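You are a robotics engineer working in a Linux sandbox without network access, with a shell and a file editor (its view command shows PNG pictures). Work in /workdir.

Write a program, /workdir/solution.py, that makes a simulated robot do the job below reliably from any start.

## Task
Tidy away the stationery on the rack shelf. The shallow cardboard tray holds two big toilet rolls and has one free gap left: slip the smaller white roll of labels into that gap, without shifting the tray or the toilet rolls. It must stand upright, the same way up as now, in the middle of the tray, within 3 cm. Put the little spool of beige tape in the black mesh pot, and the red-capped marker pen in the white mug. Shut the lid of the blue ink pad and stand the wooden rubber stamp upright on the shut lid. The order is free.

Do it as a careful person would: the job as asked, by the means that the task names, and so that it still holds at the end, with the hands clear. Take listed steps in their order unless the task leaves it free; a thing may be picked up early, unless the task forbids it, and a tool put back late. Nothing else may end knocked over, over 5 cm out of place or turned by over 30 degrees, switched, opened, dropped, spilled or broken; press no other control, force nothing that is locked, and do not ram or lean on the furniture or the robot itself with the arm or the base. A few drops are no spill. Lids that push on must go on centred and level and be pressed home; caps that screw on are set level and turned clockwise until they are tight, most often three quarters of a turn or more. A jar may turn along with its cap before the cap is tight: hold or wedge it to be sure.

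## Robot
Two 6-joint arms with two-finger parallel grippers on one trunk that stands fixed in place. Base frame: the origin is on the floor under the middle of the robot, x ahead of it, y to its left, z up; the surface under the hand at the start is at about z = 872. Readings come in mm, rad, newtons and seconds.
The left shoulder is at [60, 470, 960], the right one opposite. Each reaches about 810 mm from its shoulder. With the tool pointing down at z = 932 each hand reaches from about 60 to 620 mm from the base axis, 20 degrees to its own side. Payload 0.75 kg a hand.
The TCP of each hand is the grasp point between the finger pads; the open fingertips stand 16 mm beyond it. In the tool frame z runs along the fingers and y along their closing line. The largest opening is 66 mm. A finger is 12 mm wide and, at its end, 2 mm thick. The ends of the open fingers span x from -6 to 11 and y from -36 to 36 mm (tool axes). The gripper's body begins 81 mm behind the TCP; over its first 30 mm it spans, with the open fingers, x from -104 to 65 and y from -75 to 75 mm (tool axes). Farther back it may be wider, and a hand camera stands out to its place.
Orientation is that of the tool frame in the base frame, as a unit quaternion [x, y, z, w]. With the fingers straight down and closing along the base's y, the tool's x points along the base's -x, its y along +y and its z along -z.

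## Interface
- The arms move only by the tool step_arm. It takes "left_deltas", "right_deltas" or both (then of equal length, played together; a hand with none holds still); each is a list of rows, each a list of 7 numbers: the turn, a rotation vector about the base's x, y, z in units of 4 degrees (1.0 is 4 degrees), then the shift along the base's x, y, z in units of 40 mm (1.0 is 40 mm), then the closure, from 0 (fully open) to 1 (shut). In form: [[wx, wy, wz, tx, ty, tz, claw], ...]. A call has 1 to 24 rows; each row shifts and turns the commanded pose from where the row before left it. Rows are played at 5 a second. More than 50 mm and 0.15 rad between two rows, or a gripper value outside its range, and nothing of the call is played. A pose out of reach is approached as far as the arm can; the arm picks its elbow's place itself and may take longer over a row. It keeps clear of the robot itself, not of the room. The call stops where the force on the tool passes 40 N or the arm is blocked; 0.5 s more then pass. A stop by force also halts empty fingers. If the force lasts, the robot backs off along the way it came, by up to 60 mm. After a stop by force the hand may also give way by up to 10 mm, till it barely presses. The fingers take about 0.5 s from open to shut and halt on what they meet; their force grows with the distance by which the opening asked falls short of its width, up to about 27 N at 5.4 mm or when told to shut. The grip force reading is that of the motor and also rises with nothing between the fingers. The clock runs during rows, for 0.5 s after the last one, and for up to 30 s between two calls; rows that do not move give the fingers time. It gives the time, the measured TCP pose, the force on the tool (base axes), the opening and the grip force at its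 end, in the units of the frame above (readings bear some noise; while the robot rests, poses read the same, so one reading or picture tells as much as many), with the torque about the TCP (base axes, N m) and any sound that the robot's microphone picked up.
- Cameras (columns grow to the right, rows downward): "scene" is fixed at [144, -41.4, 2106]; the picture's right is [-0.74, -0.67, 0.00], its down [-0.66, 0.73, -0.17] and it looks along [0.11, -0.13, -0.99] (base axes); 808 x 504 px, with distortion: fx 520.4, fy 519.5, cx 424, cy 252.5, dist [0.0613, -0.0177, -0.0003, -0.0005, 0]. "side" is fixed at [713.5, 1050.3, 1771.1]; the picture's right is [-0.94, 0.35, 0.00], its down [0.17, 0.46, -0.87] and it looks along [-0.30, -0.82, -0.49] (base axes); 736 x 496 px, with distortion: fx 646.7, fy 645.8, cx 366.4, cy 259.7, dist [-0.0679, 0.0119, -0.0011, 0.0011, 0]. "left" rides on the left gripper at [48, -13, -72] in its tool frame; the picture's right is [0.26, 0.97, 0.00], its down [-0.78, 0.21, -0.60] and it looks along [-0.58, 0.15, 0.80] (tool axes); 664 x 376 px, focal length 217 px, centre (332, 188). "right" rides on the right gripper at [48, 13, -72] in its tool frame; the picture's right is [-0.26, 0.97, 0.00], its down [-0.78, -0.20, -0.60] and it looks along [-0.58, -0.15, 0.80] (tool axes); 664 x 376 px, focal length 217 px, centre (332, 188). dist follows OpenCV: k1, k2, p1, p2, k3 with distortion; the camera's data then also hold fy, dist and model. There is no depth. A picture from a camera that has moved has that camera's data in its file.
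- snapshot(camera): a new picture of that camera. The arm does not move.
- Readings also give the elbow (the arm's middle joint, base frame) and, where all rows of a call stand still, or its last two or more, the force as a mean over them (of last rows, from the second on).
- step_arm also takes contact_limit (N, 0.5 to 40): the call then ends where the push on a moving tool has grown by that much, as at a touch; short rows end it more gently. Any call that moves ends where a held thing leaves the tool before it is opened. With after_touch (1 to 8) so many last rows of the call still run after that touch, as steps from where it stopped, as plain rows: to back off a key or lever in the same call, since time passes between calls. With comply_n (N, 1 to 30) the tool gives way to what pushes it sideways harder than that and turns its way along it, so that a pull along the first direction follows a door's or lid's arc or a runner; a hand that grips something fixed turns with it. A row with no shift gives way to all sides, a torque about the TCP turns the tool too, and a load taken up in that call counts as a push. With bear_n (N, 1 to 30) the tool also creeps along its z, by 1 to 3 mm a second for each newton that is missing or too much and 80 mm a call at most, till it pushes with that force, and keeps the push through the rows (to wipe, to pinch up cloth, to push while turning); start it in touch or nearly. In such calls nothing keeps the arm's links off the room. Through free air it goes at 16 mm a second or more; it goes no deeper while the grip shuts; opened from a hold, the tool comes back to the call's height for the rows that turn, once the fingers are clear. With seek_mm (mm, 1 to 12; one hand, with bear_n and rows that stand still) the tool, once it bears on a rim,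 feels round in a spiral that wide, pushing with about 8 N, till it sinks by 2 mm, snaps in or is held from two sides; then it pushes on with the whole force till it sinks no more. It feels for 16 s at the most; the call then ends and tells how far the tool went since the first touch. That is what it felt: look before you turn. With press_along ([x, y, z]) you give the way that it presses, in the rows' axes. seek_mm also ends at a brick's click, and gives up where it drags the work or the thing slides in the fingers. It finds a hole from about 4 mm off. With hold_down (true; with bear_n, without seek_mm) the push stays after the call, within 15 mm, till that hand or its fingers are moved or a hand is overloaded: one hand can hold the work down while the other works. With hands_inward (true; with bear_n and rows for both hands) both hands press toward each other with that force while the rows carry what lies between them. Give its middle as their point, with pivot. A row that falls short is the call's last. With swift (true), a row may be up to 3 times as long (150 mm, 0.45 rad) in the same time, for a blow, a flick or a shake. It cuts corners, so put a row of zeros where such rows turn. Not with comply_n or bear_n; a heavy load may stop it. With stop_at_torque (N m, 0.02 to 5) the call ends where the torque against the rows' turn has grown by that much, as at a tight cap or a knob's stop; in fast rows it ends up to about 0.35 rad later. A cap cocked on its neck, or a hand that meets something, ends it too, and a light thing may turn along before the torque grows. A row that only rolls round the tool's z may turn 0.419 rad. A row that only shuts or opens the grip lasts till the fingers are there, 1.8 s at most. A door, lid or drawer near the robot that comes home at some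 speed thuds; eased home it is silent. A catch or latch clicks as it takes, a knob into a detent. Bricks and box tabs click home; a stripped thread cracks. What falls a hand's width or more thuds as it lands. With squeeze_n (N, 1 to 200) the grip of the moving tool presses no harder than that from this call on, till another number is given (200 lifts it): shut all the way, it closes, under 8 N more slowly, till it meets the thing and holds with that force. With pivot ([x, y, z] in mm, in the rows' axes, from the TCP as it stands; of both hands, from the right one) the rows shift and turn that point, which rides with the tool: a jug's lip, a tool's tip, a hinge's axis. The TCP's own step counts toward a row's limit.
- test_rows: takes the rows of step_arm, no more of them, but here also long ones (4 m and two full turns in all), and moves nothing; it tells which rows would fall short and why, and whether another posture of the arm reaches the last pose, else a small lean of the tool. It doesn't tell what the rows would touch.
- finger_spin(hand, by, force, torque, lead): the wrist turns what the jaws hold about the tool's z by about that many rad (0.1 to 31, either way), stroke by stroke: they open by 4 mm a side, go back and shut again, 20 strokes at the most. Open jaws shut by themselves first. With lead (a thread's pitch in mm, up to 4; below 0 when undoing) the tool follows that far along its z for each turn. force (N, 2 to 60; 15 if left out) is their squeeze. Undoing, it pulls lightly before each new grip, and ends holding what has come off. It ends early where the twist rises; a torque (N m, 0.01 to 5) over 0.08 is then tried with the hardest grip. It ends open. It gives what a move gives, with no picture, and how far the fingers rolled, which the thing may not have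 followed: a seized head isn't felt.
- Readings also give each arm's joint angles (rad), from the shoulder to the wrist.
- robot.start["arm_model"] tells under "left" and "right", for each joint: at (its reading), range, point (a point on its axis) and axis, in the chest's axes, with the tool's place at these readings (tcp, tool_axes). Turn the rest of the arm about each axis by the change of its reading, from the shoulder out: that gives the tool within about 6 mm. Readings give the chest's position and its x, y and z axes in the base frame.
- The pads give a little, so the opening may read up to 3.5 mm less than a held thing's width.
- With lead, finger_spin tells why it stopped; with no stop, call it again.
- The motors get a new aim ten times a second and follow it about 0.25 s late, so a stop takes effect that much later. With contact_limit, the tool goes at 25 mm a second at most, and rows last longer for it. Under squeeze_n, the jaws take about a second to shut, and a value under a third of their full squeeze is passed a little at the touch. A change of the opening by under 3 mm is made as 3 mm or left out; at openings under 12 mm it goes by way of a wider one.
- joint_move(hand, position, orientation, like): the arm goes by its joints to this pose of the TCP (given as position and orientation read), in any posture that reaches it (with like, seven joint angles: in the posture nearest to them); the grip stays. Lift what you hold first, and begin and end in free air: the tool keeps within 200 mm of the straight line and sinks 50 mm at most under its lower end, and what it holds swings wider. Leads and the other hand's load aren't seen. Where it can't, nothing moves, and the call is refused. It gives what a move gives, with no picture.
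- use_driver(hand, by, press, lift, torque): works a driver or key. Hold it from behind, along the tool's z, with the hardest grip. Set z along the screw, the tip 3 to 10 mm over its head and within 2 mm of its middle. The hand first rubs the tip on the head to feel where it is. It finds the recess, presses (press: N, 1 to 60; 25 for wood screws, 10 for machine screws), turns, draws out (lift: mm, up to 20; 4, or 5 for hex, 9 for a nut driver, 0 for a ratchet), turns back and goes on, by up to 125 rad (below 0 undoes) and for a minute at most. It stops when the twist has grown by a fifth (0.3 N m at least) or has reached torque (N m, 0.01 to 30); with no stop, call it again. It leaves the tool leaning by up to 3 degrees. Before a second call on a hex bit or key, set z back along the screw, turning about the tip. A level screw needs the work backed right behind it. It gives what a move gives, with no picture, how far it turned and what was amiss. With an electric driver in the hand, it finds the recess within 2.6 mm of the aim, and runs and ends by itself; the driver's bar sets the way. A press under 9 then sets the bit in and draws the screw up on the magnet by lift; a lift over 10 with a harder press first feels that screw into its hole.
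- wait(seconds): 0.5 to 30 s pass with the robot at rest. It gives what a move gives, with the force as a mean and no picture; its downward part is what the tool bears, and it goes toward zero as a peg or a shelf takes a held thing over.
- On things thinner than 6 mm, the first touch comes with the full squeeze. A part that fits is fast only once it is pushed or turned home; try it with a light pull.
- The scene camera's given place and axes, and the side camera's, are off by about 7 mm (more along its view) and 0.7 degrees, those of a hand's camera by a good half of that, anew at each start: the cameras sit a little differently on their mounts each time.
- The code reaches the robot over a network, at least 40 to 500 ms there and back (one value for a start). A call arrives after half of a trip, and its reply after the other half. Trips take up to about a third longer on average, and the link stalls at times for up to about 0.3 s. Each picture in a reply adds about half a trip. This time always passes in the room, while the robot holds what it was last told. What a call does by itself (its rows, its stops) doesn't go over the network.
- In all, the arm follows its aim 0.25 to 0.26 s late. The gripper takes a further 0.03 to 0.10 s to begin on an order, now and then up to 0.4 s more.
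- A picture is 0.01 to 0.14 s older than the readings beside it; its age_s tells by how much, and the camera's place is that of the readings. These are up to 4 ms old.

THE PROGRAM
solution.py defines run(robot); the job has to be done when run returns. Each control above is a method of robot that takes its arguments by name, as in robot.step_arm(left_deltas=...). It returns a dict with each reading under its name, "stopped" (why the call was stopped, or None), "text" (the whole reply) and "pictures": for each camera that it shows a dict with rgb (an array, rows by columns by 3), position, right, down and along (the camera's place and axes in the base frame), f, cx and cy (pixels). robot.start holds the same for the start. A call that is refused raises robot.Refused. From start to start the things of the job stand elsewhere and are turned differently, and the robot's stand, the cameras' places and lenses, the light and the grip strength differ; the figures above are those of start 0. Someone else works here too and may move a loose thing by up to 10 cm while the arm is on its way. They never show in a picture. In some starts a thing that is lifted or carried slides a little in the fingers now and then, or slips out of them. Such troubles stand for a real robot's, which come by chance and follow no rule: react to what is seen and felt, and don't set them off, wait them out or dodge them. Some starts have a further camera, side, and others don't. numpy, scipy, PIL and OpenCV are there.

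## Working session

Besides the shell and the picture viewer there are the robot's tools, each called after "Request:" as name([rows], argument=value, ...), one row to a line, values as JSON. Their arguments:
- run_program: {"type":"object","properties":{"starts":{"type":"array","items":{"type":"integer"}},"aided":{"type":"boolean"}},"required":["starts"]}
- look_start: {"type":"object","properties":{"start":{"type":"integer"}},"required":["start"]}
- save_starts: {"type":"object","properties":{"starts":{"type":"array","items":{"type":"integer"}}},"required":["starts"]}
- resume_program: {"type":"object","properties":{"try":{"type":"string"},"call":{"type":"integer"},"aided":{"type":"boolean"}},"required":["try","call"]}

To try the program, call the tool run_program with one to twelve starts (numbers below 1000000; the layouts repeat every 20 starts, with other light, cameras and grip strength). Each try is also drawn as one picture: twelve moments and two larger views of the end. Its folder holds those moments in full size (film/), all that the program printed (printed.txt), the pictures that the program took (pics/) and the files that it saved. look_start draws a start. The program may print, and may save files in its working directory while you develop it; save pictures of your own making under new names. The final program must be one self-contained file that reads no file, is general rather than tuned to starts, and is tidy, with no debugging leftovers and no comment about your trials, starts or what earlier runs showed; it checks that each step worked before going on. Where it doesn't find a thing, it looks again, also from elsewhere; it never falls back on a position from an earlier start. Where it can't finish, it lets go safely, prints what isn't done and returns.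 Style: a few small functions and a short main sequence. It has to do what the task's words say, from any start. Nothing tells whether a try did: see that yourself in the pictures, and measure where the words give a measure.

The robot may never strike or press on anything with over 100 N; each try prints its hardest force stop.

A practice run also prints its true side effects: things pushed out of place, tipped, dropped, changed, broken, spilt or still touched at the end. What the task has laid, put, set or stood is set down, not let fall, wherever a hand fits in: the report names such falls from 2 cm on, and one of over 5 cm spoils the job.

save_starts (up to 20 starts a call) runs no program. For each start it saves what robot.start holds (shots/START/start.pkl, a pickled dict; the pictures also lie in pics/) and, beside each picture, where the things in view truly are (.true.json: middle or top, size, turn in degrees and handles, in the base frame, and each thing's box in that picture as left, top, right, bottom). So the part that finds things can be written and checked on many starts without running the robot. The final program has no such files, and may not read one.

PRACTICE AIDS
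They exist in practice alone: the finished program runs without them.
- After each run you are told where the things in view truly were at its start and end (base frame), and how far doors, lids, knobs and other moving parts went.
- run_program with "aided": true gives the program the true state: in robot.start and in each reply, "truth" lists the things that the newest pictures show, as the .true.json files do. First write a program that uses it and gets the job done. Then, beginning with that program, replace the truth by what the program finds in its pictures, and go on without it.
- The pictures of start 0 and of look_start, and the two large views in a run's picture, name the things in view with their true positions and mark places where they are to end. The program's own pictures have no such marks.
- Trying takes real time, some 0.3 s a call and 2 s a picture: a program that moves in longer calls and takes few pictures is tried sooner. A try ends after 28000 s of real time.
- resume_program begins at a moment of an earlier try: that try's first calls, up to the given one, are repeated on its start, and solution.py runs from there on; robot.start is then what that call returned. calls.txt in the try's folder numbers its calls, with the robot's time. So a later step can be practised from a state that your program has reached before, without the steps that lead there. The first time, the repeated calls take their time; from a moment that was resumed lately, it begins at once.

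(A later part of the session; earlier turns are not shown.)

Request:
run_program(starts=[272,273,274,275,276,277,278,279,280,281], aided=false)

```text
start 272: the program ran to its end; ended at 550 s after 235 calls; force stops 0; side effects: none; picture: runs/055_start272/film.png
truly, at the start (base frame, mm): label roll middle [308.0, -351.0, 898.0], turned 34.0 degrees; delivery tray top [484.0, -316.0, 876.0], turned -90.0 degrees; tape roll on its spool middle [262.0, -215.0, 893.0], turned -155.0 degrees; pen pot middle [545.0, -57.0, 921.0], turned 105.0 degrees; marker pen middle [362.0, -638.0, 881.0], turned 87.0 degrees; mug middle [558.0, -643.0, 919.0], turned -46.0 degrees; ink pad lid middle [482.0, 62.0, 916.0], turned to 100.2 degrees (shut 0.0, open 180.0); rubber stamp middle [291.0, -40.0, 911.0], turned 164.0 degrees; ink pad middle [478.0, 111.0, 879.0], turned -175.0 degrees; toilet roll middle [485.0, -226.0, 925.0], turned -90.0 degrees; toilet roll middle [483.0, -406.0, 925.0], turned -90.0 degrees; cardboard tray middle [484.0, -316.0, 887.0], turned -90.0 degrees
truly, at the end (base frame, mm): label roll middle [472.0, -317.0, 902.0], turned -41.0 degrees; tape roll on its spool middle [548.0, -66.0, 896.0], turned 121.0 degrees; pen pot middle [547.0, -59.0, 921.0], turned 107.0 degrees; marker pen middle [544.0, -650.0, 945.0], turned 84.0 degrees; mug middle [558.0, -643.0, 919.0], turned -46.0 degrees; ink pad lid middle [478.0, 111.0, 887.0], turned to -0.0 degrees (shut 0.0, open 180.0); rubber stamp middle [481.0, 109.0, 928.0], turned -177.0 degrees; ink pad middle [478.0, 111.0, 879.0], turned -175.0 degrees; toilet roll middle [483.0, -406.0, 925.0], turned -90.0 degrees; cardboard tray middle [484.0, -316.0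, 887.0], turned -90.0 degrees; toilet roll middle [485.0, -226.0, 925.0], turned -90.0 degrees
truly, parts that move: ink pad lid turns from 0 (shut) to 180 (open) degrees: 100.2 at the start, -0 to 100.2 on the way, -0 at the end; bench scale tare button slides from 0 (shut) to 2 (open) mm: -0 at the start, -0 to -0 on the way, -0 at the end; soap pump slides from 0 (shut) to 13 (open) mm: -0 at the start, -0 to -0 on the way, -0 at the end; scanner power switch turns from -10 (shut) to 10 (open) degrees: -10 at the start, -10 to -10 on the way, -10 at the end
setback: the tape spool has slipped out of the fingers
setback: the tape spool has to be taken again
all done

start 273: the program ran to its end; ended at 495 s after 234 calls; force stops 0; side effects: none; picture: runs/055_start273/film.png
truly, at the start (base frame, mm): label roll middle [363.0, -361.0, 898.0], turned -13.0 degrees; delivery tray top [514.0, -338.0, 876.0], turned -87.0 degrees; tape roll on its spool middle [307.0, -258.0, 893.0], turned 103.0 degrees; pen pot middle [582.0, -12.0, 921.0], turned 164.0 degrees; marker pen middle [301.0, -555.0, 881.0], turned 91.0 degrees; mug middle [502.0, -579.0, 919.0], turned -110.0 degrees; ink pad lid middle [401.0, 58.0, 916.0], turned to 100.2 degrees (shut 0.0, open 180.0); rubber stamp middle [350.0, -86.0, 911.0], turned 140.0 degrees; ink pad middle [439.0, 89.0, 879.0], turned 130.0 degrees; toilet roll middle [510.0, -248.0, 925.0], turned -87.0 degrees; toilet roll middle [518.0, -428.0, 925.0], turned -87.0 degrees; cardboard tray middle [514.0, -338.0, 887.0], turned -87.0 degrees
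truly, at the end (base frame, mm): label roll middle [498.0, -338.0, 902.0], turned -39.0 degrees; tape roll on its spool middle [575.0, -18.0, 897.0], turned -17.0 degrees; pen pot middle [582.0, -12.0, 921.0], turned 164.0 degrees; marker pen middle [505.0, -559.0, 946.0], turned 32.0 degrees; mug middle [502.0, -579.0, 919.0], turned -110.0 degrees; ink pad lid middle [438.0, 90.0, 887.0], turned to -0.0 degrees (shut 0.0, open 180.0); rubber stamp middle [442.0, 85.0, 928.0], turned 131.0 degrees; ink pad middle [438.0, 90.0, 879.0], turned 130.0 degrees; toilet roll middle [518.0, -428.0, 925.0], turned -87.0 degrees; cardboard tray middle [514.0, -338.0, 887.0], turned -87.0 degrees; toilet roll middle [510.0, -248.0, 925.0], turned -87.0 degrees
truly, parts that move: ink pad lid turns from 0 (shut) to 180 (open) degrees: 100.2 at the start, -0 to 100.2 on the way, -0 at the end; black flask flip lid turns from 0 (shut) to 125 (open) degrees: 0.5 at the start, 0.5 to 0.5 on the way, 0.5 at the end; black flask lock ring turns from 0 (shut) to 120 (open) degrees: 0 at the start, 0 to 0 on the way, 0 at the end; bench scale tare button slides from 0 (shut) to 2 (open) mm: -0 at the start, -0 to -0 on the way, -0 at the end; soap pump slides from 0 (shut) to 13 (open) mm: -0 at the start, -0 to -0 on the way, -0 at the end; green flask flip lid turns from 0 (shut) to 125 (open) degrees: 0.6 at the start, 0.6 to 0.6 on the way, 0.6 at the end; green flask lock ring turns from 0 (shut) to 120 (open) degrees: 0 at the start, 0 to 0 on the way, 0 at the end
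setback: the label roll has moved
all done

start 274: the program ran to its end; ended at 484 s after 224 calls; force stops 0; side effects: none; picture: runs/055_start274/film.png
truly, at the start (base frame, mm): label roll middle [293.0, -306.0, 898.0], turned 34.0 degrees; delivery tray top [457.0, -262.0, 876.0], turned -95.0 degrees; tape roll on its spool middle [318.0, -171.0, 893.0], turned -159.0 degrees; pen pot middle [526.0, -30.0, 921.0], turned -90.0 degrees; marker pen middle [393.0, -521.0, 881.0], turned -172.0 degrees; mug middle [559.0, -592.0, 919.0], turned -133.0 degrees; ink pad lid middle [317.0, 70.0, 916.0], turned to 100.2 degrees (shut 0.0, open 180.0); rubber stamp middle [303.0, -81.0, 911.0], turned -76.0 degrees; ink pad middle [357.0, 98.0, 879.0], turned 125.0 degrees; toilet roll middle [450.0, -352.0, 925.0], turned -95.0 degrees; toilet roll middle [464.0, -172.0, 925.0], turned -95.0 degrees; cardboard tray middle [457.0, -262.0, 887.0], turned -95.0 degrees; day pad pack middle [636.0, -250.0, 914.0], turned -87.0 degrees; family pad pack middle [595.0, 285.0, 924.0], turned -93.0 degrees
truly, at the end (base frame, mm): label roll middle [440.0, -262.0, 902.0], turned 38.0 degrees; delivery tray top [457.0, -262.0, 876.0], turned -95.0 degrees; tape roll on its spool middle [528.0, -36.0, 896.0], turned -64.0 degrees; pen pot middle [526.0, -30.0, 921.0], turned -90.0 degrees; marker pen middle [572.0, -577.0, 946.0], turned -95.0 degrees; mug middle [559.0, -592.0, 919.0], turned -133.0 degrees; ink pad lid middle [359.0, 96.0, 887.0], turned to -0.0 degrees (shut 0.0, open 180.0); rubber stamp middle [361.0, 93.0, 928.0], turned -54.0 degrees; ink pad middle [359.0, 96.0, 879.0], turned 125.0 degrees; toilet roll middle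 [450.0, -352.0, 925.0], turned -95.0 degrees; cardboard tray middle [457.0, -262.0, 887.0], turned -95.0 degrees; toilet roll middle [464.0, -172.0, 925.0], turned -95.0 degrees; family pad pack middle [595.0, 285.0, 924.0], turned -93.0 degrees
truly, parts that move: ink pad lid turns from 0 (shut) to 180 (open) degrees: 100.2 at the start, -0 to 100.2 on the way, -0 at the end; bench scale tare button slides from 0 (shut) to 2 (open) mm: -0 at the start, -0 to -0 on the way, -0 at the end; scanner power switch turns from -10 (shut) to 10 (open) degrees: -10 at the start, -10 to -10 on the way, -10 at the end
all done

start 275: the program ran to its end; ended at 649 s after 308 calls; force stops 0; side effects: none; picture: runs/055_start275/film.png
truly, at the start (base frame, mm): label roll middle [342.0, -298.0, 898.0], turned 86.0 degrees; delivery tray top [470.0, -278.0, 876.0], turned -90.0 degrees; tape roll on its spool middle [256.0, -177.0, 893.0], turned 90.0 degrees; pen pot middle [539.0, -48.0, 921.0], turned -143.0 degrees; marker pen middle [307.0, -468.0, 881.0], turned 128.0 degrees; mug middle [571.0, -518.0, 919.0], turned -54.0 degrees; ink pad lid middle [379.0, 28.0, 916.0], turned to 100.2 degrees (shut 0.0, open 180.0); rubber stamp middle [342.0, -172.0, 911.0], turned 146.0 degrees; ink pad middle [359.0, 72.0, 879.0], turned -155.0 degrees; toilet roll middle [470.0, -368.0, 925.0], turned -90.0 degrees; toilet roll middle [470.0, -188.0, 925.0], turned -90.0 degrees; cardboard tray middle [470.0, -278.0, 887.0], turned -90.0 degrees; day pad pack middle [660.0, -278.0, 914.0], turned -87.0 degrees; family pad pack middle [619.0, 257.0, 924.0], turned -93.0 degrees
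truly, at the end (base frame, mm): label roll middle [453.0, -278.0, 902.0], turned -155.0 degrees; tape roll on its spool middle [531.0, -47.0, 896.0], turned -143.0 degrees; pen pot middle [539.0, -48.0, 921.0], turned -143.0 degrees; marker pen middle [560.0, -503.0, 946.0], turned 132.0 degrees; mug middle [571.0, -518.0, 919.0], turned -54.0 degrees; ink pad lid middle [358.0, 73.0, 887.0], turned to -0.0 degrees (shut 0.0, open 180.0); rubber stamp middle [360.0, 75.0, 928.0], turned 169.0 degrees; ink pad middle [358.0, 73.0, 879.0], turned -155.0 degrees; toilet roll middle [470.0, -368.0, 925.0], turned -90.0 degrees; cardboard tray middle [470.0, -278.0, 887.0], turned -90.0 degrees; toilet roll middle [470.0, -188.0, 925.0], turned -90.0 degrees
truly, parts that move: ink pad lid turns from 0 (shut) to 180 (open) degrees: 100.2 at the start, -0 to 100.2 on the way, -0 at the end; scanner power switch turns from -10 (shut) to 10 (open) degrees: -10 at the start, -10 to -10 on the way, -10 at the end; bench scale tare button slides from 0 (shut) to 2 (open) mm: -0 at the start, -0 to -0 on the way, -0 at the end
setback: the label roll has slipped out of the fingers
setback: the label roll has to be taken again
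setback: the marker pen has slipped out of the fingers
setback: the marker pen has to be taken again
setback: the marker pen has slipped out of the fingers
setback: the marker pen has to be taken again
all done

start 276: the program ran to its end; ended at 496 s after 209 calls; force stops 0; side effects: none; picture: runs/055_start276/film.png
truly, at the start (base frame, mm): label roll middle [295.0, -281.0, 898.0], turned 67.0 degrees; delivery tray top [448.0, -250.0, 876.0], turned -90.0 degrees; tape roll on its spool middle [283.0, -173.0, 893.0], turned -163.0 degrees; pen pot middle [528.0, -30.0, 921.0], turned -90.0 degrees; marker pen middle [324.0, -415.0, 881.0], turned 96.0 degrees; mug middle [583.0, -497.0, 919.0], turned 142.0 degrees; ink pad lid middle [478.0, 80.0, 916.0], turned to 100.2 degrees (shut 0.0, open 180.0); rubber stamp middle [288.0, 33.0, 911.0], turned 76.0 degrees; ink pad middle [430.0, 90.0, 879.0], turned -101.0 degrees; toilet roll middle [448.0, -340.0, 925.0], turned -90.0 degrees; toilet roll middle [448.0, -160.0, 925.0], turned -90.0 degrees; cardboard tray middle [448.0, -250.0, 887.0], turned -90.0 degrees; day pad pack middle [638.0, -251.0, 914.0], turned -87.0 degrees; family pad pack middle [597.0, 285.0, 924.0], turned -93.0 degrees
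truly, at the end (base frame, mm): label roll middle [432.0, -251.0, 902.0], turned 70.0 degrees; tape roll on its spool middle [519.0, -26.0, 896.0], turned -61.0 degrees; pen pot middle [528.0, -30.0, 921.0], turned -90.0 degrees; marker pen middle [597.0, -530.0, 946.0], turned 74.0 degrees; mug middle [583.0, -497.0, 919.0], turned 142.0 degrees; ink pad lid middle [430.0, 90.0, 887.0], turned to -0.0 degrees (shut 0.0, open 180.0); rubber stamp middle [428.0, 89.0, 928.0], turned 79.0 degrees; ink pad middle [430.0, 90.0, 879.0], turned -101.0 degrees; toilet roll middle [448.0, -340.0, 925.0], turned -90.0 degrees; cardboard tray middle [448.0, -250.0, 887.0], turned -90.0 degrees; toilet roll middle [448.0, -160.0, 925.0], turned -90.0 degrees; family pad pack middle [597.0, 285.0, 924.0], turned -93.0 degrees
truly, parts that move: ink pad lid turns from 0 (shut) to 180 (open) degrees: 100.2 at the start, -0 to 100.2 on the way, -0 at the end; bench scale tare button slides from 0 (shut) to 2 (open) mm: -0 at the start, -0 to -0 on the way, -0 at the end; scanner power switch turns from -10 (shut) to 10 (open) degrees: -10 at the start, -10 to -10 on the way, -10 at the end
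all done

start 277: the program ran to its end; ended at 661 s after 263 calls; force stops 0; side effects: ink pad was pushed out of place; picture: runs/055_start277/film.png
truly, at the start (base frame, mm): label roll middle [330.0, -280.0, 898.0], turned -90.0 degrees; delivery tray top [470.0, -250.0, 876.0], turned -90.0 degrees; tape roll on its spool middle [320.0, -180.0, 893.0], turned -90.0 degrees; pen pot middle [550.0, -30.0, 921.0], turned -90.0 degrees; marker pen middle [340.0, -450.0, 881.0], turned -90.0 degrees; mug middle [510.0, -508.0, 919.0], turned -90.0 degrees; ink pad lid middle [433.0, 30.0, 916.0], turned to 100.2 degrees (shut 0.0, open 180.0); rubber stamp middle [300.0, -80.0, 911.0], turned -90.0 degrees; ink pad middle [384.0, 30.0, 879.0], turned -90.0 degrees; toilet roll middle [470.0, -340.0, 925.0], turned -90.0 degrees; toilet roll middle [470.0, -160.0, 925.0], turned -90.0 degrees; cardboard tray middle [470.0, -250.0, 887.0], turned -90.0 degrees; family pad pack middle [619.0, 285.0, 924.0], turned -93.0 degrees
truly, at the end (base frame, mm): label roll middle [452.0, -252.0, 902.0], turned 92.0 degrees; delivery tray top [470.0, -250.0, 876.0], turned -90.0 degrees; tape roll on its spool middle [557.0, -24.0, 897.0], turned -39.0 degrees; pen pot middle [550.0, -30.0, 921.0], turned -90.0 degrees; marker pen middle [519.0, -473.0, 946.0], turned -120.0 degrees; mug middle [510.0, -508.0, 919.0], turned -90.0 degrees; ink pad lid middle [462.0, 33.0, 887.0], turned to -0.0 degrees (shut 0.0, open 180.0); rubber stamp middle [463.0, 32.0, 928.0], turned -78.0 degrees; ink pad middle [462.0, 33.0, 879.0], turned -88.0 degrees; toilet roll middle [470.0, -340.0, 925.0], turned -90.0 degrees; cardboard tray middle [470.0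, -250.0, 887.0], turned -90.0 degrees; toilet roll middle [470.0, -160.0, 925.0], turned -90.0 degrees; family pad pack middle [619.0, 285.0, 924.0], turned -93.0 degrees
truly, parts that move: ink pad lid turns from 0 (shut) to 180 (open) degrees: 100.2 at the start, -0 to 100.2 on the way, -0 at the end; bench scale tare button slides from 0 (shut) to 2 (open) mm: -0 at the start, -0 to -0 on the way, -0 at the end
setback: the label roll has moved
all done

start 278: the program ran to its end; ended at 507 s after 222 calls; force stops 0; side effects: none; picture: runs/055_start278/film.png
truly, at the start (base frame, mm): label roll middle [271.0, -295.0, 898.0], turned -132.0 degrees; delivery tray top [470.0, -271.0, 876.0], turned -90.0 degrees; tape roll on its spool middle [274.0, -207.0, 893.0], turned 76.0 degrees; pen pot middle [575.0, -40.0, 921.0], turned 98.0 degrees; marker pen middle [300.0, -464.0, 881.0], turned -36.0 degrees; mug middle [429.0, -533.0, 919.0], turned 106.0 degrees; ink pad lid middle [349.0, 127.0, 916.0], turned to 100.2 degrees (shut 0.0, open 180.0); rubber stamp middle [287.0, -86.0, 911.0], turned -149.0 degrees; ink pad middle [395.0, 146.0, 879.0], turned 112.0 degrees; toilet roll middle [470.0, -181.0, 925.0], turned -90.0 degrees; toilet roll middle [470.0, -361.0, 925.0], turned -90.0 degrees; cardboard tray middle [470.0, -271.0, 887.0], turned -90.0 degrees; family pad pack middle [619.0, 264.0, 924.0], turned -93.0 degrees
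truly, at the end (base frame, mm): label roll middle [454.0, -271.0, 902.0], turned -95.0 degrees; delivery tray top [470.0, -271.0, 876.0], turned -90.0 degrees; tape roll on its spool middle [580.0, -35.0, 896.0], turned 169.0 degrees; pen pot middle [575.0, -40.0, 921.0], turned 98.0 degrees; marker pen middle [434.0, -554.0, 946.0], turned -51.0 degrees; mug middle [429.0, -533.0, 919.0], turned 106.0 degrees; ink pad lid middle [394.0, 147.0, 887.0], turned to -0.0 degrees (shut 0.0, open 180.0); rubber stamp middle [395.0, 147.0, 928.0], turned -67.0 degrees; ink pad middle [394.0, 147.0, 879.0], turned 112.0 degrees; toilet roll middle [470.0, -361.0, 925.0], turned -90.0 degrees; cardboard tray middle [470.0, -271.0, 887.0], turned -90.0 degrees; toilet roll middle [470.0, -181.0, 925.0], turned -90.0 degrees; family pad pack middle [619.0, 264.0, 924.0], turned -93.0 degrees
truly, parts that move: ink pad lid turns from 0 (shut) to 180 (open) degrees: 100.2 at the start, -0 to 100.2 on the way, -0 at the end; bench scale tare button slides from 0 (shut) to 2 (open) mm: -0 at the start, -0 to -0 on the way, -0 at the end; scanner power switch turns from -10 (shut) to 10 (open) degrees: -10 at the start, -10 to -10 on the way, -10 at the end; soap pump slides from 0 (shut) to 13 (open) mm: -0 at the start, -0 to -0 on the way, -0 at the end
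all done

start 279: the program ran to its end; ended at 586 s after 257 calls; force stops 0; side effects: none; picture: runs/055_start279/film.png
truly, at the start (base frame, mm): label roll middle [271.0, -324.0, 898.0], turned -76.0 degrees; delivery tray top [470.0, -281.0, 876.0], turned -90.0 degrees; tape roll on its spool middle [283.0, -183.0, 893.0], turned -133.0 degrees; pen pot middle [547.0, -25.0, 921.0], turned -87.0 degrees; marker pen middle [341.0, -551.0, 881.0], turned 8.0 degrees; mug middle [601.0, -554.0, 919.0], turned 118.0 degrees; ink pad lid middle [421.0, 86.0, 916.0], turned to 100.2 degrees (shut 0.0, open 180.0); rubber stamp middle [311.0, -67.0, 911.0], turned 108.0 degrees; ink pad middle [414.0, 135.0, 879.0], turned -172.0 degrees; toilet roll middle [470.0, -371.0, 925.0], turned -90.0 degrees; toilet roll middle [470.0, -191.0, 925.0], turned -90.0 degrees; cardboard tray middle [470.0, -281.0, 887.0], turned -90.0 degrees; day pad pack middle [660.0, -281.0, 914.0], turned -87.0 degrees
truly, at the end (base frame, mm): label roll middle [454.0, -281.0, 902.0], turned 54.0 degrees; delivery tray top [470.0, -281.0, 876.0], turned -90.0 degrees; tape roll on its spool middle [546.0, -16.0, 896.0], turned -48.0 degrees; pen pot middle [547.0, -25.0, 921.0], turned -87.0 degrees; marker pen middle [607.0, -569.0, 946.0], turned 27.0 degrees; mug middle [601.0, -554.0, 919.0], turned 118.0 degrees; ink pad lid middle [414.0, 135.0, 887.0], turned to -0.0 degrees (shut 0.0, open 180.0); rubber stamp middle [417.0, 136.0, 928.0], turned -171.0 degrees; ink pad middle [414.0, 135.0, 879.0], turned -172.0 degrees; toilet roll middle [470.0, -371.0, 925.0], turned -90.0 degrees; cardboard tray middle [470.0, -281.0, 887.0], turned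 -90.0 degrees; toilet roll middle [470.0, -191.0, 925.0], turned -90.0 degrees
truly, parts that move: ink pad lid turns from 0 (shut) to 180 (open) degrees: 100.2 at the start, -0 to 100.2 on the way, -0 at the end; bench scale tare button slides from 0 (shut) to 2 (open) mm: -0 at the start, -0 to -0 on the way, -0 at the end; scanner power switch turns from -10 (shut) to 10 (open) degrees: -10 at the start, -10 to -10 on the way, -10 at the end
setback: the label roll has moved
setback: the label roll has slipped out of the fingers
setback: the label roll has to be taken again
all done

start 280: the program ran to its end; ended at 598 s after 286 calls; force stops 0; side effects: none; picture: runs/055_start280/film.png
truly, at the start (base frame, mm): label roll middle [287.0, -283.0, 898.0], turned -60.0 degrees; delivery tray top [448.0, -250.0, 876.0], turned -90.0 degrees; tape roll on its spool middle [309.0, -152.0, 893.0], turned 136.0 degrees; pen pot middle [549.0, -18.0, 921.0], turned -17.0 degrees; marker pen middle [361.0, -442.0, 881.0], turned -179.0 degrees; mug middle [416.0, -587.0, 919.0], turned -111.0 degrees; ink pad lid middle [334.0, 104.0, 916.0], turned to 100.2 degrees (shut 0.0, open 180.0); rubber stamp middle [279.0, -6.0, 911.0], turned 152.0 degrees; ink pad middle [383.0, 101.0, 879.0], turned 87.0 degrees; toilet roll middle [448.0, -340.0, 925.0], turned -90.0 degrees; toilet roll middle [448.0, -160.0, 925.0], turned -90.0 degrees; cardboard tray middle [448.0, -250.0, 887.0], turned -90.0 degrees; day pad pack middle [638.0, -250.0, 914.0], turned -87.0 degrees; family pad pack middle [597.0, 285.0, 924.0], turned -93.0 degrees
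truly, at the end (base frame, mm): label roll middle [431.0, -249.0, 902.0], turned -8.0 degrees; delivery tray top [448.0, -250.0, 876.0], turned -90.0 degrees; tape roll on its spool middle [554.0, -11.0, 897.0], turned -128.0 degrees; pen pot middle [549.0, -18.0, 921.0], turned -17.0 degrees; marker pen middle [422.0, -570.0, 946.0], turned -58.0 degrees; mug middle [416.0, -587.0, 919.0], turned -111.0 degrees; ink pad lid middle [383.0, 101.0, 887.0], turned to -0.0 degrees (shut 0.0, open 180.0); rubber stamp middle [382.0, 102.0, 928.0], turned 88.0 degrees; ink pad middle [383.0, 101.0, 879.0], turned 87.0 degrees; toilet roll middle [448.0, -340.0, 925.0], turned -90.0 degrees; cardboard tray middle [448.0, -250.0, 887.0], turned -90.0 degrees; family pad pack middle [597.0, 285.0, 924.0], turned -93.0 degrees; toilet roll middle [448.0, -160.0, 925.0], turned -90.0 degrees
truly, parts that move: ink pad lid turns from 0 (shut) to 180 (open) degrees: 100.2 at the start, -0 to 100.2 on the way, -0 at the end; bench scale tare button slides from 0 (shut) to 2 (open) mm: -0 at the start, -0 to -0 on the way, -0 at the end; scanner power switch turns from -10 (shut) to 10 (open) degrees: -10 at the start, -10 to -10 on the way, -10 at the end
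setback: the label roll has slipped out of the fingers
setback: the label roll has to be taken again
setback: the label roll has slipped out of the fingers
setback: the label roll has to be taken again
all done

start 281: the program ran to its end; ended at 522 s after 251 calls; force stops 0; side effects: none; picture: runs/055_start281/film.png
truly, at the start (base frame, mm): label roll middle [266.0, -322.0, 898.0], turned -175.0 degrees; delivery tray top [470.0, -282.0, 876.0], turned -90.0 degrees; tape roll on its spool middle [341.0, -112.0, 893.0], turned 55.0 degrees; pen pot middle [537.0, -21.0, 921.0], turned -53.0 degrees; marker pen middle [387.0, -517.0, 881.0], turned -22.0 degrees; mug middle [569.0, -531.0, 919.0], turned -52.0 degrees; ink pad lid middle [346.0, 79.0, 916.0], turned to 100.2 degrees (shut 0.0, open 180.0); rubber stamp middle [426.0, -100.0, 911.0], turned 9.0 degrees; ink pad middle [367.0, 123.0, 879.0], turned 154.0 degrees; toilet roll middle [470.0, -192.0, 925.0], turned -90.0 degrees; toilet roll middle [470.0, -372.0, 925.0], turned -90.0 degrees; cardboard tray middle [470.0, -282.0, 887.0], turned -90.0 degrees; day pad pack middle [660.0, -283.0, 914.0], turned -87.0 degrees; long pad pack middle [659.0, -139.0, 913.0], turned -92.0 degrees; family pad pack middle [619.0, 253.0, 924.0], turned -93.0 degrees
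truly, at the end (base frame, mm): label roll middle [453.0, -283.0, 902.0], turned -101.0 degrees; delivery tray top [470.0, -282.0, 876.0], turned -90.0 degrees; tape roll on its spool middle [538.0, -27.0, 896.0], turned 44.0 degrees; pen pot middle [537.0, -21.0, 921.0], turned -53.0 degrees; marker pen middle [557.0, -517.0, 946.0], turned 50.0 degrees; mug middle [569.0, -531.0, 919.0], turned -52.0 degrees; ink pad lid middle [367.0, 123.0, 887.0], turned to -0.0 degrees (shut 0.0, open 180.0); rubber stamp middle [367.0, 122.0, 928.0], turned 109.0 degrees; ink pad middle [367.0, 123.0, 879.0], turned 154.0 degrees; toilet roll middle [470.0, -372.0, 925.0], turned -90.0 degrees; cardboard tray middle [470.0, -282.0, 887.0], turned -90.0 degrees; toilet roll middle [470.0, -192.0, 925.0], turned -90.0 degrees
truly, parts that move: ink pad lid turns from 0 (shut) to 180 (open) degrees: 100.2 at the start, -0 to 100.2 on the way, -0 at the end; bench scale tare button slides from 0 (shut) to 2 (open) mm: -0 at the start, -0 to -0 on the way, -0 at the end; scanner power switch turns from -10 (shut) to 10 (open) degrees: -10 at the start, -10 to -10 on the way, -10 at the end; black flask flip lid turns from 0 (shut) to 125 (open) degrees: 0.5 at the start, 0.5 to 0.5 on the way, 0.5 at the end; black flask lock ring turns from 0 (shut) to 120 (open) degrees: 0 at the start, 0 to 0 on the way, 0 at the end
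setback: the label roll is not to be seen
setback: the ink pad is not to be seen
all done
```

View /workdir/runs/055_start277/film.png

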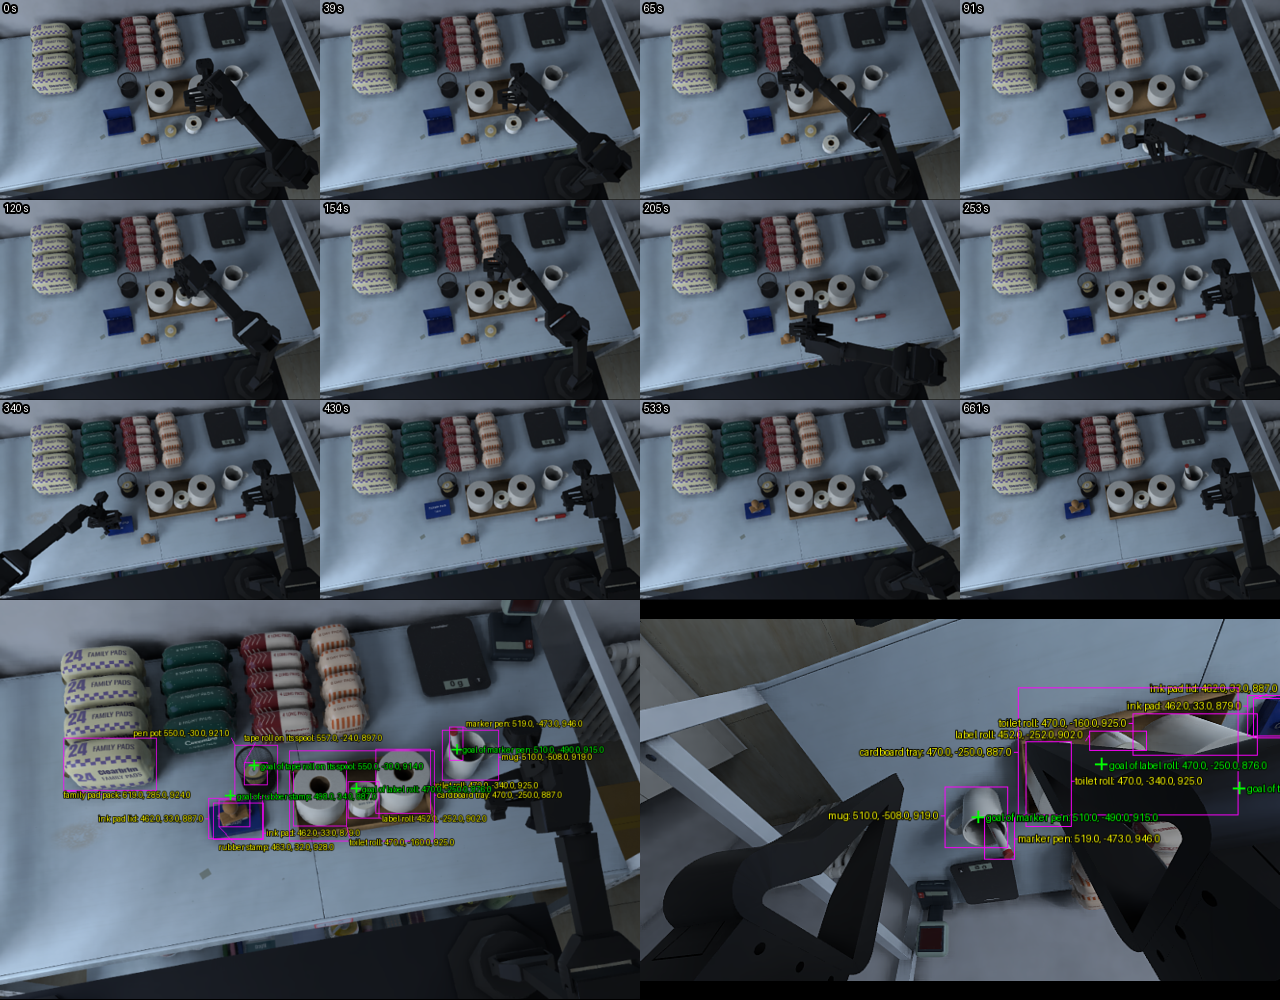

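```bash
cd /workdir && cat src/g_job.py; ls runs/055_start277 runs/055_start277/pics | head -30; wc -l runs/055_start277/calls.txt
```

```text
# ---------------------------------------------------------------- the job

def labels_are_in_gap(world):
    for thing in (*world.rolls, world.labels):
        world.inspect(thing)
    pose = np.linalg.inv(world.pose(world.tray)) @ world.pose(world.labels)
    return np.hypot(*pose[:2, 3]) < 27 and pose[2, 3] < 10 and pose[2, 2] > 0.98


def put_labels_in_gap(world):
    """One finger goes into the core, not so deep that it wedges. The roll comes in where the gap widens."""
    def goal(values, _):
        return world.pose(world.tray) @ frame((0, 17, 4.5), about_z(values[0])), 0
    grasps = [all_round(pinch((-1.2, side * 22, 41.5), 0, depth=16)) for side in (-1, 1)]
    direction = UP + 0.3 * world.pose(world.tray)[:3, 1]
    Errand(world, world.labels, world.rolls[0], grasps, 38, 24, goal, [(-np.pi, np.pi)], direction).run()


def holds(world, container, thing, shows_in):
    """Whether a thing is not to be seen on the shelf, while it shows in the container at the pose in view."""
    for skip in (0, 4, 9):
        if not thing.missing:
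            return False
        thing.stowed = False
        arm = world.inspect(container, skip)
        pose = np.linalg.inv(arm.camera()) @ world.pose(container)
        if thing.missing and shows_in(pose):
            thing.stowed = True
            return True
    return False


def stow(world, thing, container, grasps, opening, width, stem, least_fall):
    """Lower a thing into a container as far as the hand fits. `stem(grasp)` is the frame at its lower end."""
    def goal(values, grasp):
        yaw, lean_x, lean_y, x, y, fall = values
        foot = world.pose(container)[:3, 3] + (x, y, container.hollow[1] + 1 + fall)
        pose = frame(foot, spin((lean_x, lean_y, 0)) @ about_z(yaw)) @ np.linalg.inv(stem(grasp))
        return pose, 0.6 * fall + 2 * max(fall - 38, 0) + 12 * np.hypot(lean_x, lean_y) + 0.3 * np.hypot(x, y)
    bounds = [(-np.pi, np.pi), (-0.35, 0.35), (-0.35, 0.35), (-14, 14), (-14, 14), (least_fall, 46)]
    Errand(world, thing, container, grasps, opening, width, goal, bounds, touches_down=least_fall < 5).run()
    thing.missing = True


def tape_is_in_pot(world):
    bottom = lathe((30, 10), (30, 35))
    return holds(world, world.pot, world.tape, lambda pot: world.view.area(placed(pot, bottom), BEIGE) > 500)


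def put_tape_in_pot(world):
    """The spool is held by its upper pin, so that the fingers follow it into the pot."""
    grasps = [all_round(pinch((0, 0, 32 + 5 * np.cos(tilt) + 5 * np.sin(tilt)), 0, tilt), 10 * tilt)
              for tilt in np.array([10, 20, 30, 40]) * DEG]
    stow(world, world.tape, world.pot, grasps, 18, 6.5, lambda _: np.eye(4), 18)


def pen_is_in_mug(world):
    def sticks_out_of(cup):
        def best(poses, shifts, in_view):
            return best_pose(world.view, world.pen, cup @ poses, shifts @ cup[:3, :3].T, in_view, [(world.mug, cup)])
        support, pose = best(across_rim, box(*2 * [range(-36, 37, 3)], [0]), 0.4)
        if support > 0.42:
            world.expect(world.pen, world.pose(world.mug) @ np.linalg.inv(cup) @ pose, (5, 5, 2, 5, 5, 8))
            return False
        return best(standing, box(*3 * [range(-9, 10, 3)]), 0.12)[0] > 0.45
    across_rim = [frame(95 * UP, about_z(yaw * DEG)) @ frame((-44, 0, 0)) for yaw in range(0, 360, 8)]
    standing = [frame(axes=about_z(yaw * DEG)) @ frame((x, 0, 10), about_y(lean * DEG)) @ np.linalg.inv(end)
                for yaw, (x, lean), end in product(ANY_YAW, ((0, 3), (0, 12), (-5, 21), (-18, 28)), PEN_ENDS)]
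    return holds(world, world.mug, world.pen, sticks_out_of)


def find_handle(world):
    """Narrow the room that is kept for the mug's handle to the sides where a look leaves it possible."""
    camera = world.inspect(world.mug).camera()
    cup, others = np.linalg.inv(camera) @ world.pose(world.mug), world.scene((), camera)
    handles = [mug_handle(yaw * DEG) for yaw in range(0, 360, 6)]
    support, share = np.hstack([Outline(world.view, handle, cup, others).support() for handle in handles])
    scores = np.where(share > 0.3, support, 0.2)
    possible = [handle.parts[0] for handle, score in zip(handles, scores) if score > 0.7 * scores.max()]
    world.mug.solids = [world.mug.parts[0], *possible]


def put_pen_in_mug(world):
    """The pen is taken aslant near one end, so that the other end can hang down; the cap's clip grips badly."""
    def grasp_at(x, tilt, roll, lean):
        pose = frame(PEN_AXIS * UP, about_x(lean)) @ pinch((x, 0, 0), np.pi * (x > 44), tilt, roll, depth=16)
        lowest = placed(pose, np.vstack(finger_hulls(17)))[:, 2].min()
        return pose @ frame((0, 0, (1.5 - lowest) / pose[2, 2])), 8 * roll + 40 * abs(lean) + 7 * (x < 44)
    grasps = [[grasp_at(x, tilt * DEG, roll, lean * DEG) for lean in range(-24, 25, 8)]
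              for x, tilt, roll in product((14, 76, -6, 94), (20, 31, 42, 8), (0, np.pi))]
    if world.pen.handled and apart(world.pose(world.pen), world.pose(world.mug), 0) < 190:
        find_handle(world)
    stow(world, world.pen, world.mug, grasps, 32, 17, lambda grasp: PEN_ENDS[int(grasp[0, 3] < 44)], 2)


def lid_angle(world):
    return next(angle for angle, parts in PAD_FORMS.items() if parts is world.pad.parts)


def lid_is_shut(world):
    """A standing lid that is seen edge-on leaves the outline of a shut one, but none of its lettering."""
    camera = world.reconsider(world.pad).camera()
    top = placed(np.linalg.inv(camera) @ world.pose(world.pad), box(range(-40, 41, 2), range(-20, 21, 2), [16]))
    if lid_angle(world) == SHUT and world.view.is_plain(top):
        world.pad.parts = PAD_FORMS[UPRIGHT]
    return lid_angle(world) == SHUT


def approach_pad(world, stroke, bounds, opening):
    """Plan a stroke of the fingers at the ink pad and bring them to its start; returns the arm and the stroke.

    `stroke(values)` gives the tool's poses and their cost, for values within `bounds`."""
    def plan(arm):
        past_all, past_others = risk_meter(world, arm, opening), risk_meter(world, arm, opening, moving)

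        def cost(values):
            poses, extra = stroke(values)
            return extra + past_all(way_in(arm, poses[0], PICK_HEIGHTS)) + past_others(poses[::2])
        return *minimise(cost, bounds), arm
    planned = world.pose(world.pad)
    moving = [thing for thing, pose in world.scene() if apart(pose, planned, 0) < 40]
    plans = [plan(arm) for arm in world.arms if world.distance(arm, world.pad) < REACH]
    risk, values, arm = min(plans, key=lambda item: item[0], default=(np.inf, None, None))
    if risk > TOO_RISKY:
        raise NoWay('no safe way to the ink pad')
    world.use(arm).travel(shifted(stroke(values)[0][0], PICK_HEIGHTS[0] * UP))
    arm.grip(opening)
    for height in (55, 30, 0):
        arm.settle(shifted(stroke(values)[0][0], height * UP), 12, 2)
        world.watch(arm, world.pad, planned)
    return arm, [arm.chain.within_reach(pose) for pose in stroke(values)[0]]


def lid_grasp(angle, side, roll, slant):
    """The tool's pose in the lid's frame: a flat lid is pinched by a side wall, a standing one by its top edge."""
    if angle == FLAT:
        axes = about_x(slant) @ about_z(np.copysign(np.pi / 2, roll))
        tips = np.copysign(53.2, side), -44, 5.5 - 4.9 * abs(np.sin(slant))
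    else:
        axes, tips = about_z(slant) @ about_x(-np.pi / 2) @ about_z(np.pi * (roll > 0)), (0, -60, 3.5)
    return frame(tips - axes @ (5.3, 0, 16), axes)


def lead_lid(world, last_angle, goal):
    """The open lid is pinched and set at an angle, while the pad slides toward a goal as far as the wrist allows.

    The hinge is kept just off the shelf, or the pinch would twist. The fingers leave toward the lid's inside."""
    def stroke(values):
        side, roll, slant, share, turn = values
        pad, grasp = world.pose(world.pad), lid_grasp(angle, side, roll, slant)
        way = between(pad, goal)
        twist = np.r_[share * way[:2], 0, 0, 0, way[5] + turn]
        path = [moved(pad, k * twist) @ lid_frame(angle + k * (last_angle - angle)) @ grasp
                for k in np.linspace(0, 1, 19)]
        poses = [path[0] @ frame((0, 0, -14)), *(shifted(pose, min(2 * i, 6) * UP) for i, pose in enumerate(path))]
        return [*poses, path[-1]], 10 * (1 - share) + 28 * abs(turn) + 10 * abs(slant)
    angle = lid_angle(world)
    opening, leeway = (16, 1.9) if angle == FLAT else (30, 0.3)
    arm, poses = approach_pad(world, stroke, [(-1, 1), (-1, 1), (-0.95, 0.95), (0, 1), (-leeway, leeway)], opening)
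    arm.settle(poses[1], 4)
    lid = poses[-1] @ np.linalg.inv(poses[1]) @ world.pose(world.pad) @ lid_frame(angle)
    arm.grip(0)
    arm.follow(poses[2:])
    pad = lid @ np.linalg.inv(lid_frame(last_angle))
    world.expect(world.pad, frame((*pad[:2, 3], SHELF), about_z(heading_of(pad))), (8, 8, 0.3, 0.1, 0.1, 8))
    world.pad.parts = PAD_FORMS[last_angle]
    arm.grip(opening)
    arm.line(shifted(poses[-1], -20 * lid[:3, 2]), 5)
    arm.withdraw()


def fold_lid(world):
    """The shut fingertips come down behind the standing lid and lead it round its hinge."""
    def stroke(values):
        tips = [placed(world.pose(world.pad) @ lid_frame(angle), (0, -54, 8)) for angle in np.linspace(122, 0, 21)]
        return [pinch(tip + 5 * np.sin(values[1]) * UP, *values, depth=16) for tip in tips], 20 * values[1]
    arm, poses = approach_pad(world, stroke, [(-np.pi, np.pi), (0, 0.7), (-np.pi, np.pi)], 0)
    arm.follow(poses)
    arm.line(poses[-1])
    world.pad.parts = PAD_FORMS[SHUT]
    arm.withdraw()


def shut_lid(world):
    """A lid that has fallen flat is raised first, and a pad that has been turned is led back first.

    Where there is no way to raise or fold the lid, the pad is drawn toward the left arm."""
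    pad, angle = world.pose(world.pad), lid_angle(world)
    if angle == FLAT or abs(between(world.pad_place, pad)[5]) > 24 * DEG:
        with suppress(NoWay):
            return lead_lid(world, UPRIGHT, world.pad_place)
    if angle != FLAT:
        with suppress(NoWay):
            return fold_lid(world)
    return lead_lid(world, angle, shifted(pad, (world.left.home[:3, 3] - pad[:3, 3]) * (0.25, 0.25, 0)))


def way_back(world):
    """The twist that takes the shut pad to its first place; its outline does not tell front from back."""
    way = between(world.pose(world.pad), world.pad_place)
    return np.r_[way[:2], 0, 0, 0, np.arctan(np.tan(way[5]))]


def pad_is_in_place(world):
    if not lid_is_shut(world):
        raise Lost('the lid is not shut')
    return np.linalg.norm(way_back(world)[:2]) < 35 and abs(way_back(world)[5]) < 26 * DEG


def draw_pad_back(world):
    """The open fingertips bear lightly on the shut lid and take the pad along."""
    def stroke(values):
        along, heading, tilt, roll, share = values
        tips = along * (48 - 28 * abs(np.sin(heading))), 0, 11 + 5 * np.sin(tilt)
        pad, way, bearing = world.pose(world.pad), way_back(world), pinch(tips, heading, tilt, np.pi * (roll > 0), 16)
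        path = [moved(pad, k * way) @ bearing for k in np.linspace(0, share, 20)]
        cost = 3 * abs(along) + 10 * tilt + 30 * (1 - share)
        return [shifted(path[0], 15 * UP), shifted(path[0], 3 * UP), *path], cost
    arm, poses = approach_pad(world, stroke, [(-1, 1), (-np.pi, np.pi), (0, 0.6), (-1, 1), (0.3, 1)], 56)
    before = world.pose(world.pad)
    arm.follow(poses[1:])
    world.expect(world.pad, poses[-1] @ np.linalg.inv(poses[2]) @ before, (8, 8, 0.3, 0.1, 0.1, 8))
    arm.withdraw()


def stamp_is_on_lid(world):
    if not lid_is_shut(world):
        raise Setback('the lid is not shut')
    world.inspect(world.stamp)
    pose = np.linalg.inv(world.pose(world.pad)) @ world.pose(world.stamp)
    return np.hypot(*pose[:2, 3]) < 20 and pose[2, 3] > 8 and pose[2, 2] > 0.98


def stand_stamp_on_lid(world):
    def goal(values, _):
        return world.pose(world.pad) @ frame((0, 0, 17), about_z(values[0])), 4 * abs(np.sin(values[0]))
    grasps = [all_round(pinch((0, 0, 60), 0, tilt * DEG, roll, depth=3), 0.35 * tilt + 4 * roll)
              for tilt, roll in product(range(0, 85, 12), (0, np.pi))]
    Errand(world, world.stamp, world.pad, grasps, 56, 29, goal, [(-np.pi, np.pi)]).run()


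STEPS = (('the label roll is not in the gap', labels_are_in_gap, put_labels_in_gap),
         ('the tape is not in the pot', tape_is_in_pot, put_tape_in_pot),
         ('the lid is not shut', lid_is_shut, shut_lid),
         ('the ink pad is out of its place', pad_is_in_place, draw_pad_back),
         ('the stamp is not on the lid', stamp_is_on_lid, stand_stamp_on_lid),
         ('the pen is not in the mug', pen_is_in_mug, put_pen_in_mug))


def achieve(world, is_done, do, tries=6):
    """Do a step until a look shows that it is done."""
    for left in range(tries, -1, -1):
        try:
            if is_done(world):
                return True
            if left:
                do(world)
        except Setback as setback:
            print('setback:', setback)
            world.working.back_off()
            if isinstance(setback, Lost):
                break
    return False


def run(robot):
    world = World(robot)
    succeeds(world.sweep, world.things)
    for _ in ('do', 'make sure'):
        undone = [complaint for complaint, is_done, do in STEPS if not achieve(world, is_done, do)]
    succeeds(world.working.travel, world.working.home)
    print('not done: ' + '; '.join(undone) if undone else 'all done')
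runs/055_start277:
calls.txt
film
film.png
pics
printed.txt
solution.py

runs/055_start277/pics:
000_left.json
000_left.png
000_right.json
000_right.png
000_scene.json
000_scene.png
000_side.json
000_side.png
002_right.json
002_right.png
005_right.json
005_right.png
008_right.json
008_right.png
011_right.json
011_right.png
013_right.json
013_right.png
016_right.json
016_right.png
017_right.json
263 runs/055_start277/calls.txt
```

```bash
cd /workdir && cut -c1-170 runs/055_start277/calls.txt | awk 'NR>95 && NR<185'; cat runs/055_start277/printed.txt; ls runs/055_start277/film; cat sheet.py
```

```text
96 220.2 s snapshot
97 222.2 s step_arm
98 222.6 s snapshot
99 224.6 s step_arm
100 225.0 s snapshot
101 227.1 s step_arm
102 228.7 s step_arm
103 230.0 s step_arm
104 231.5 s step_arm
105 233.5 s step_arm
106 235.1 s step_arm
107 236.4 s step_arm
108 238.2 s step_arm
109 240.0 s step_arm
110 240.4 s snapshot
111 253.5 s step_arm
112 257.9 s step_arm
113 258.4 s snapshot
114 266.5 s step_arm
115 266.9 s snapshot
116 276.3 s step_arm
117 276.7 s snapshot
118 286.1 s step_arm
119 286.6 s snapshot
120 319.9 s step_arm
121 321.7 s step_arm
122 323.8 s step_arm
123 324.2 s snapshot
124 326.3 s step_arm
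125 327.6 s step_arm
126 328.9 s step_arm
127 329.3 s snapshot
128 331.4 s step_arm
129 332.8 s step_arm
130 334.2 s step_arm
131 334.6 s snapshot
132 340.3 s step_arm
133 341.8 s step_arm
134 344.2 s step_arm
135 345.5 s step_arm
136 347.2 s step_arm
137 348.8 s step_arm
138 350.9 s step_arm
139 351.3 s snapshot
140 357.3 s step_arm
141 357.7 s snapshot
142 383.1 s step_arm
143 384.7 s step_arm
144 386.2 s step_arm
145 388.4 s step_arm
146 389.8 s step_arm
147 390.2 s snapshot
148 392.3 s step_arm
149 393.6 s step_arm
150 394.1 s snapshot
151 396.1 s step_arm
152 396.5 s snapshot
153 402.1 s step_arm
154 404.5 s step_arm
155 405.9 s step_arm
156 407.4 s step_arm
157 413.4 s step_arm
158 415.2 s step_arm
159 415.7 s snapshot
160 421.3 s step_arm
161 421.7 s snapshot
162 430.2 s step_arm
163 435.1 s step_arm
164 435.5 s snapshot
165 437.4 s step_arm
166 437.9 s snapshot
167 448.1 s step_arm
168 453.3 s step_arm
169 455.1 s step_arm
170 455.5 s snapshot
171 457.3 s step_arm
172 458.8 s step_arm
173 459.3 s snapshot
174 463.7 s step_arm
175 465.3 s step_arm
176 466.8 s step_arm
177 468.2 s step_arm
178 468.6 s snapshot
179 473.7 s step_arm
180 475.8 s step_arm
181 476.2 s snapshot
182 479.1 s step_arm
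183 483.1 s step_arm
184 483.5 s snapshot
setback: the label roll has moved
all done
00_0s.png
01_39s.png
02_65s.png
03_91s.png
04_120s.png
05_154s.png
06_205s.png
07_253s.png
08_340s.png
09_430s.png
10_533s.png
11_661s.png
import sys,glob,cv2,json,numpy as np
run,a,b=sys.argv[1],int(sys.argv[2]),int(sys.argv[3]); ims=[]
for f in sorted(glob.glob(f'runs/{run}/pics/*.png')):
    n=int(f.split('/')[-1][:3])
    if a<=n<=b:
        im=cv2.resize(cv2.imread(f),(498,282)); j=json.load(open(f[:-3]+'json'))
        cv2.putText(im,f"{n} {np.round(j['position']).astype(int).tolist()}",(4,276),0,.55,(0,255,255),2); ims.append(im)
while len(ims)%3: ims.append(ims[0]*0)
cv2.imwrite('my/a.jpg',np.vstack([np.hstack(ims[i:i+3]) for i in range(0,len(ims),3)]))
```

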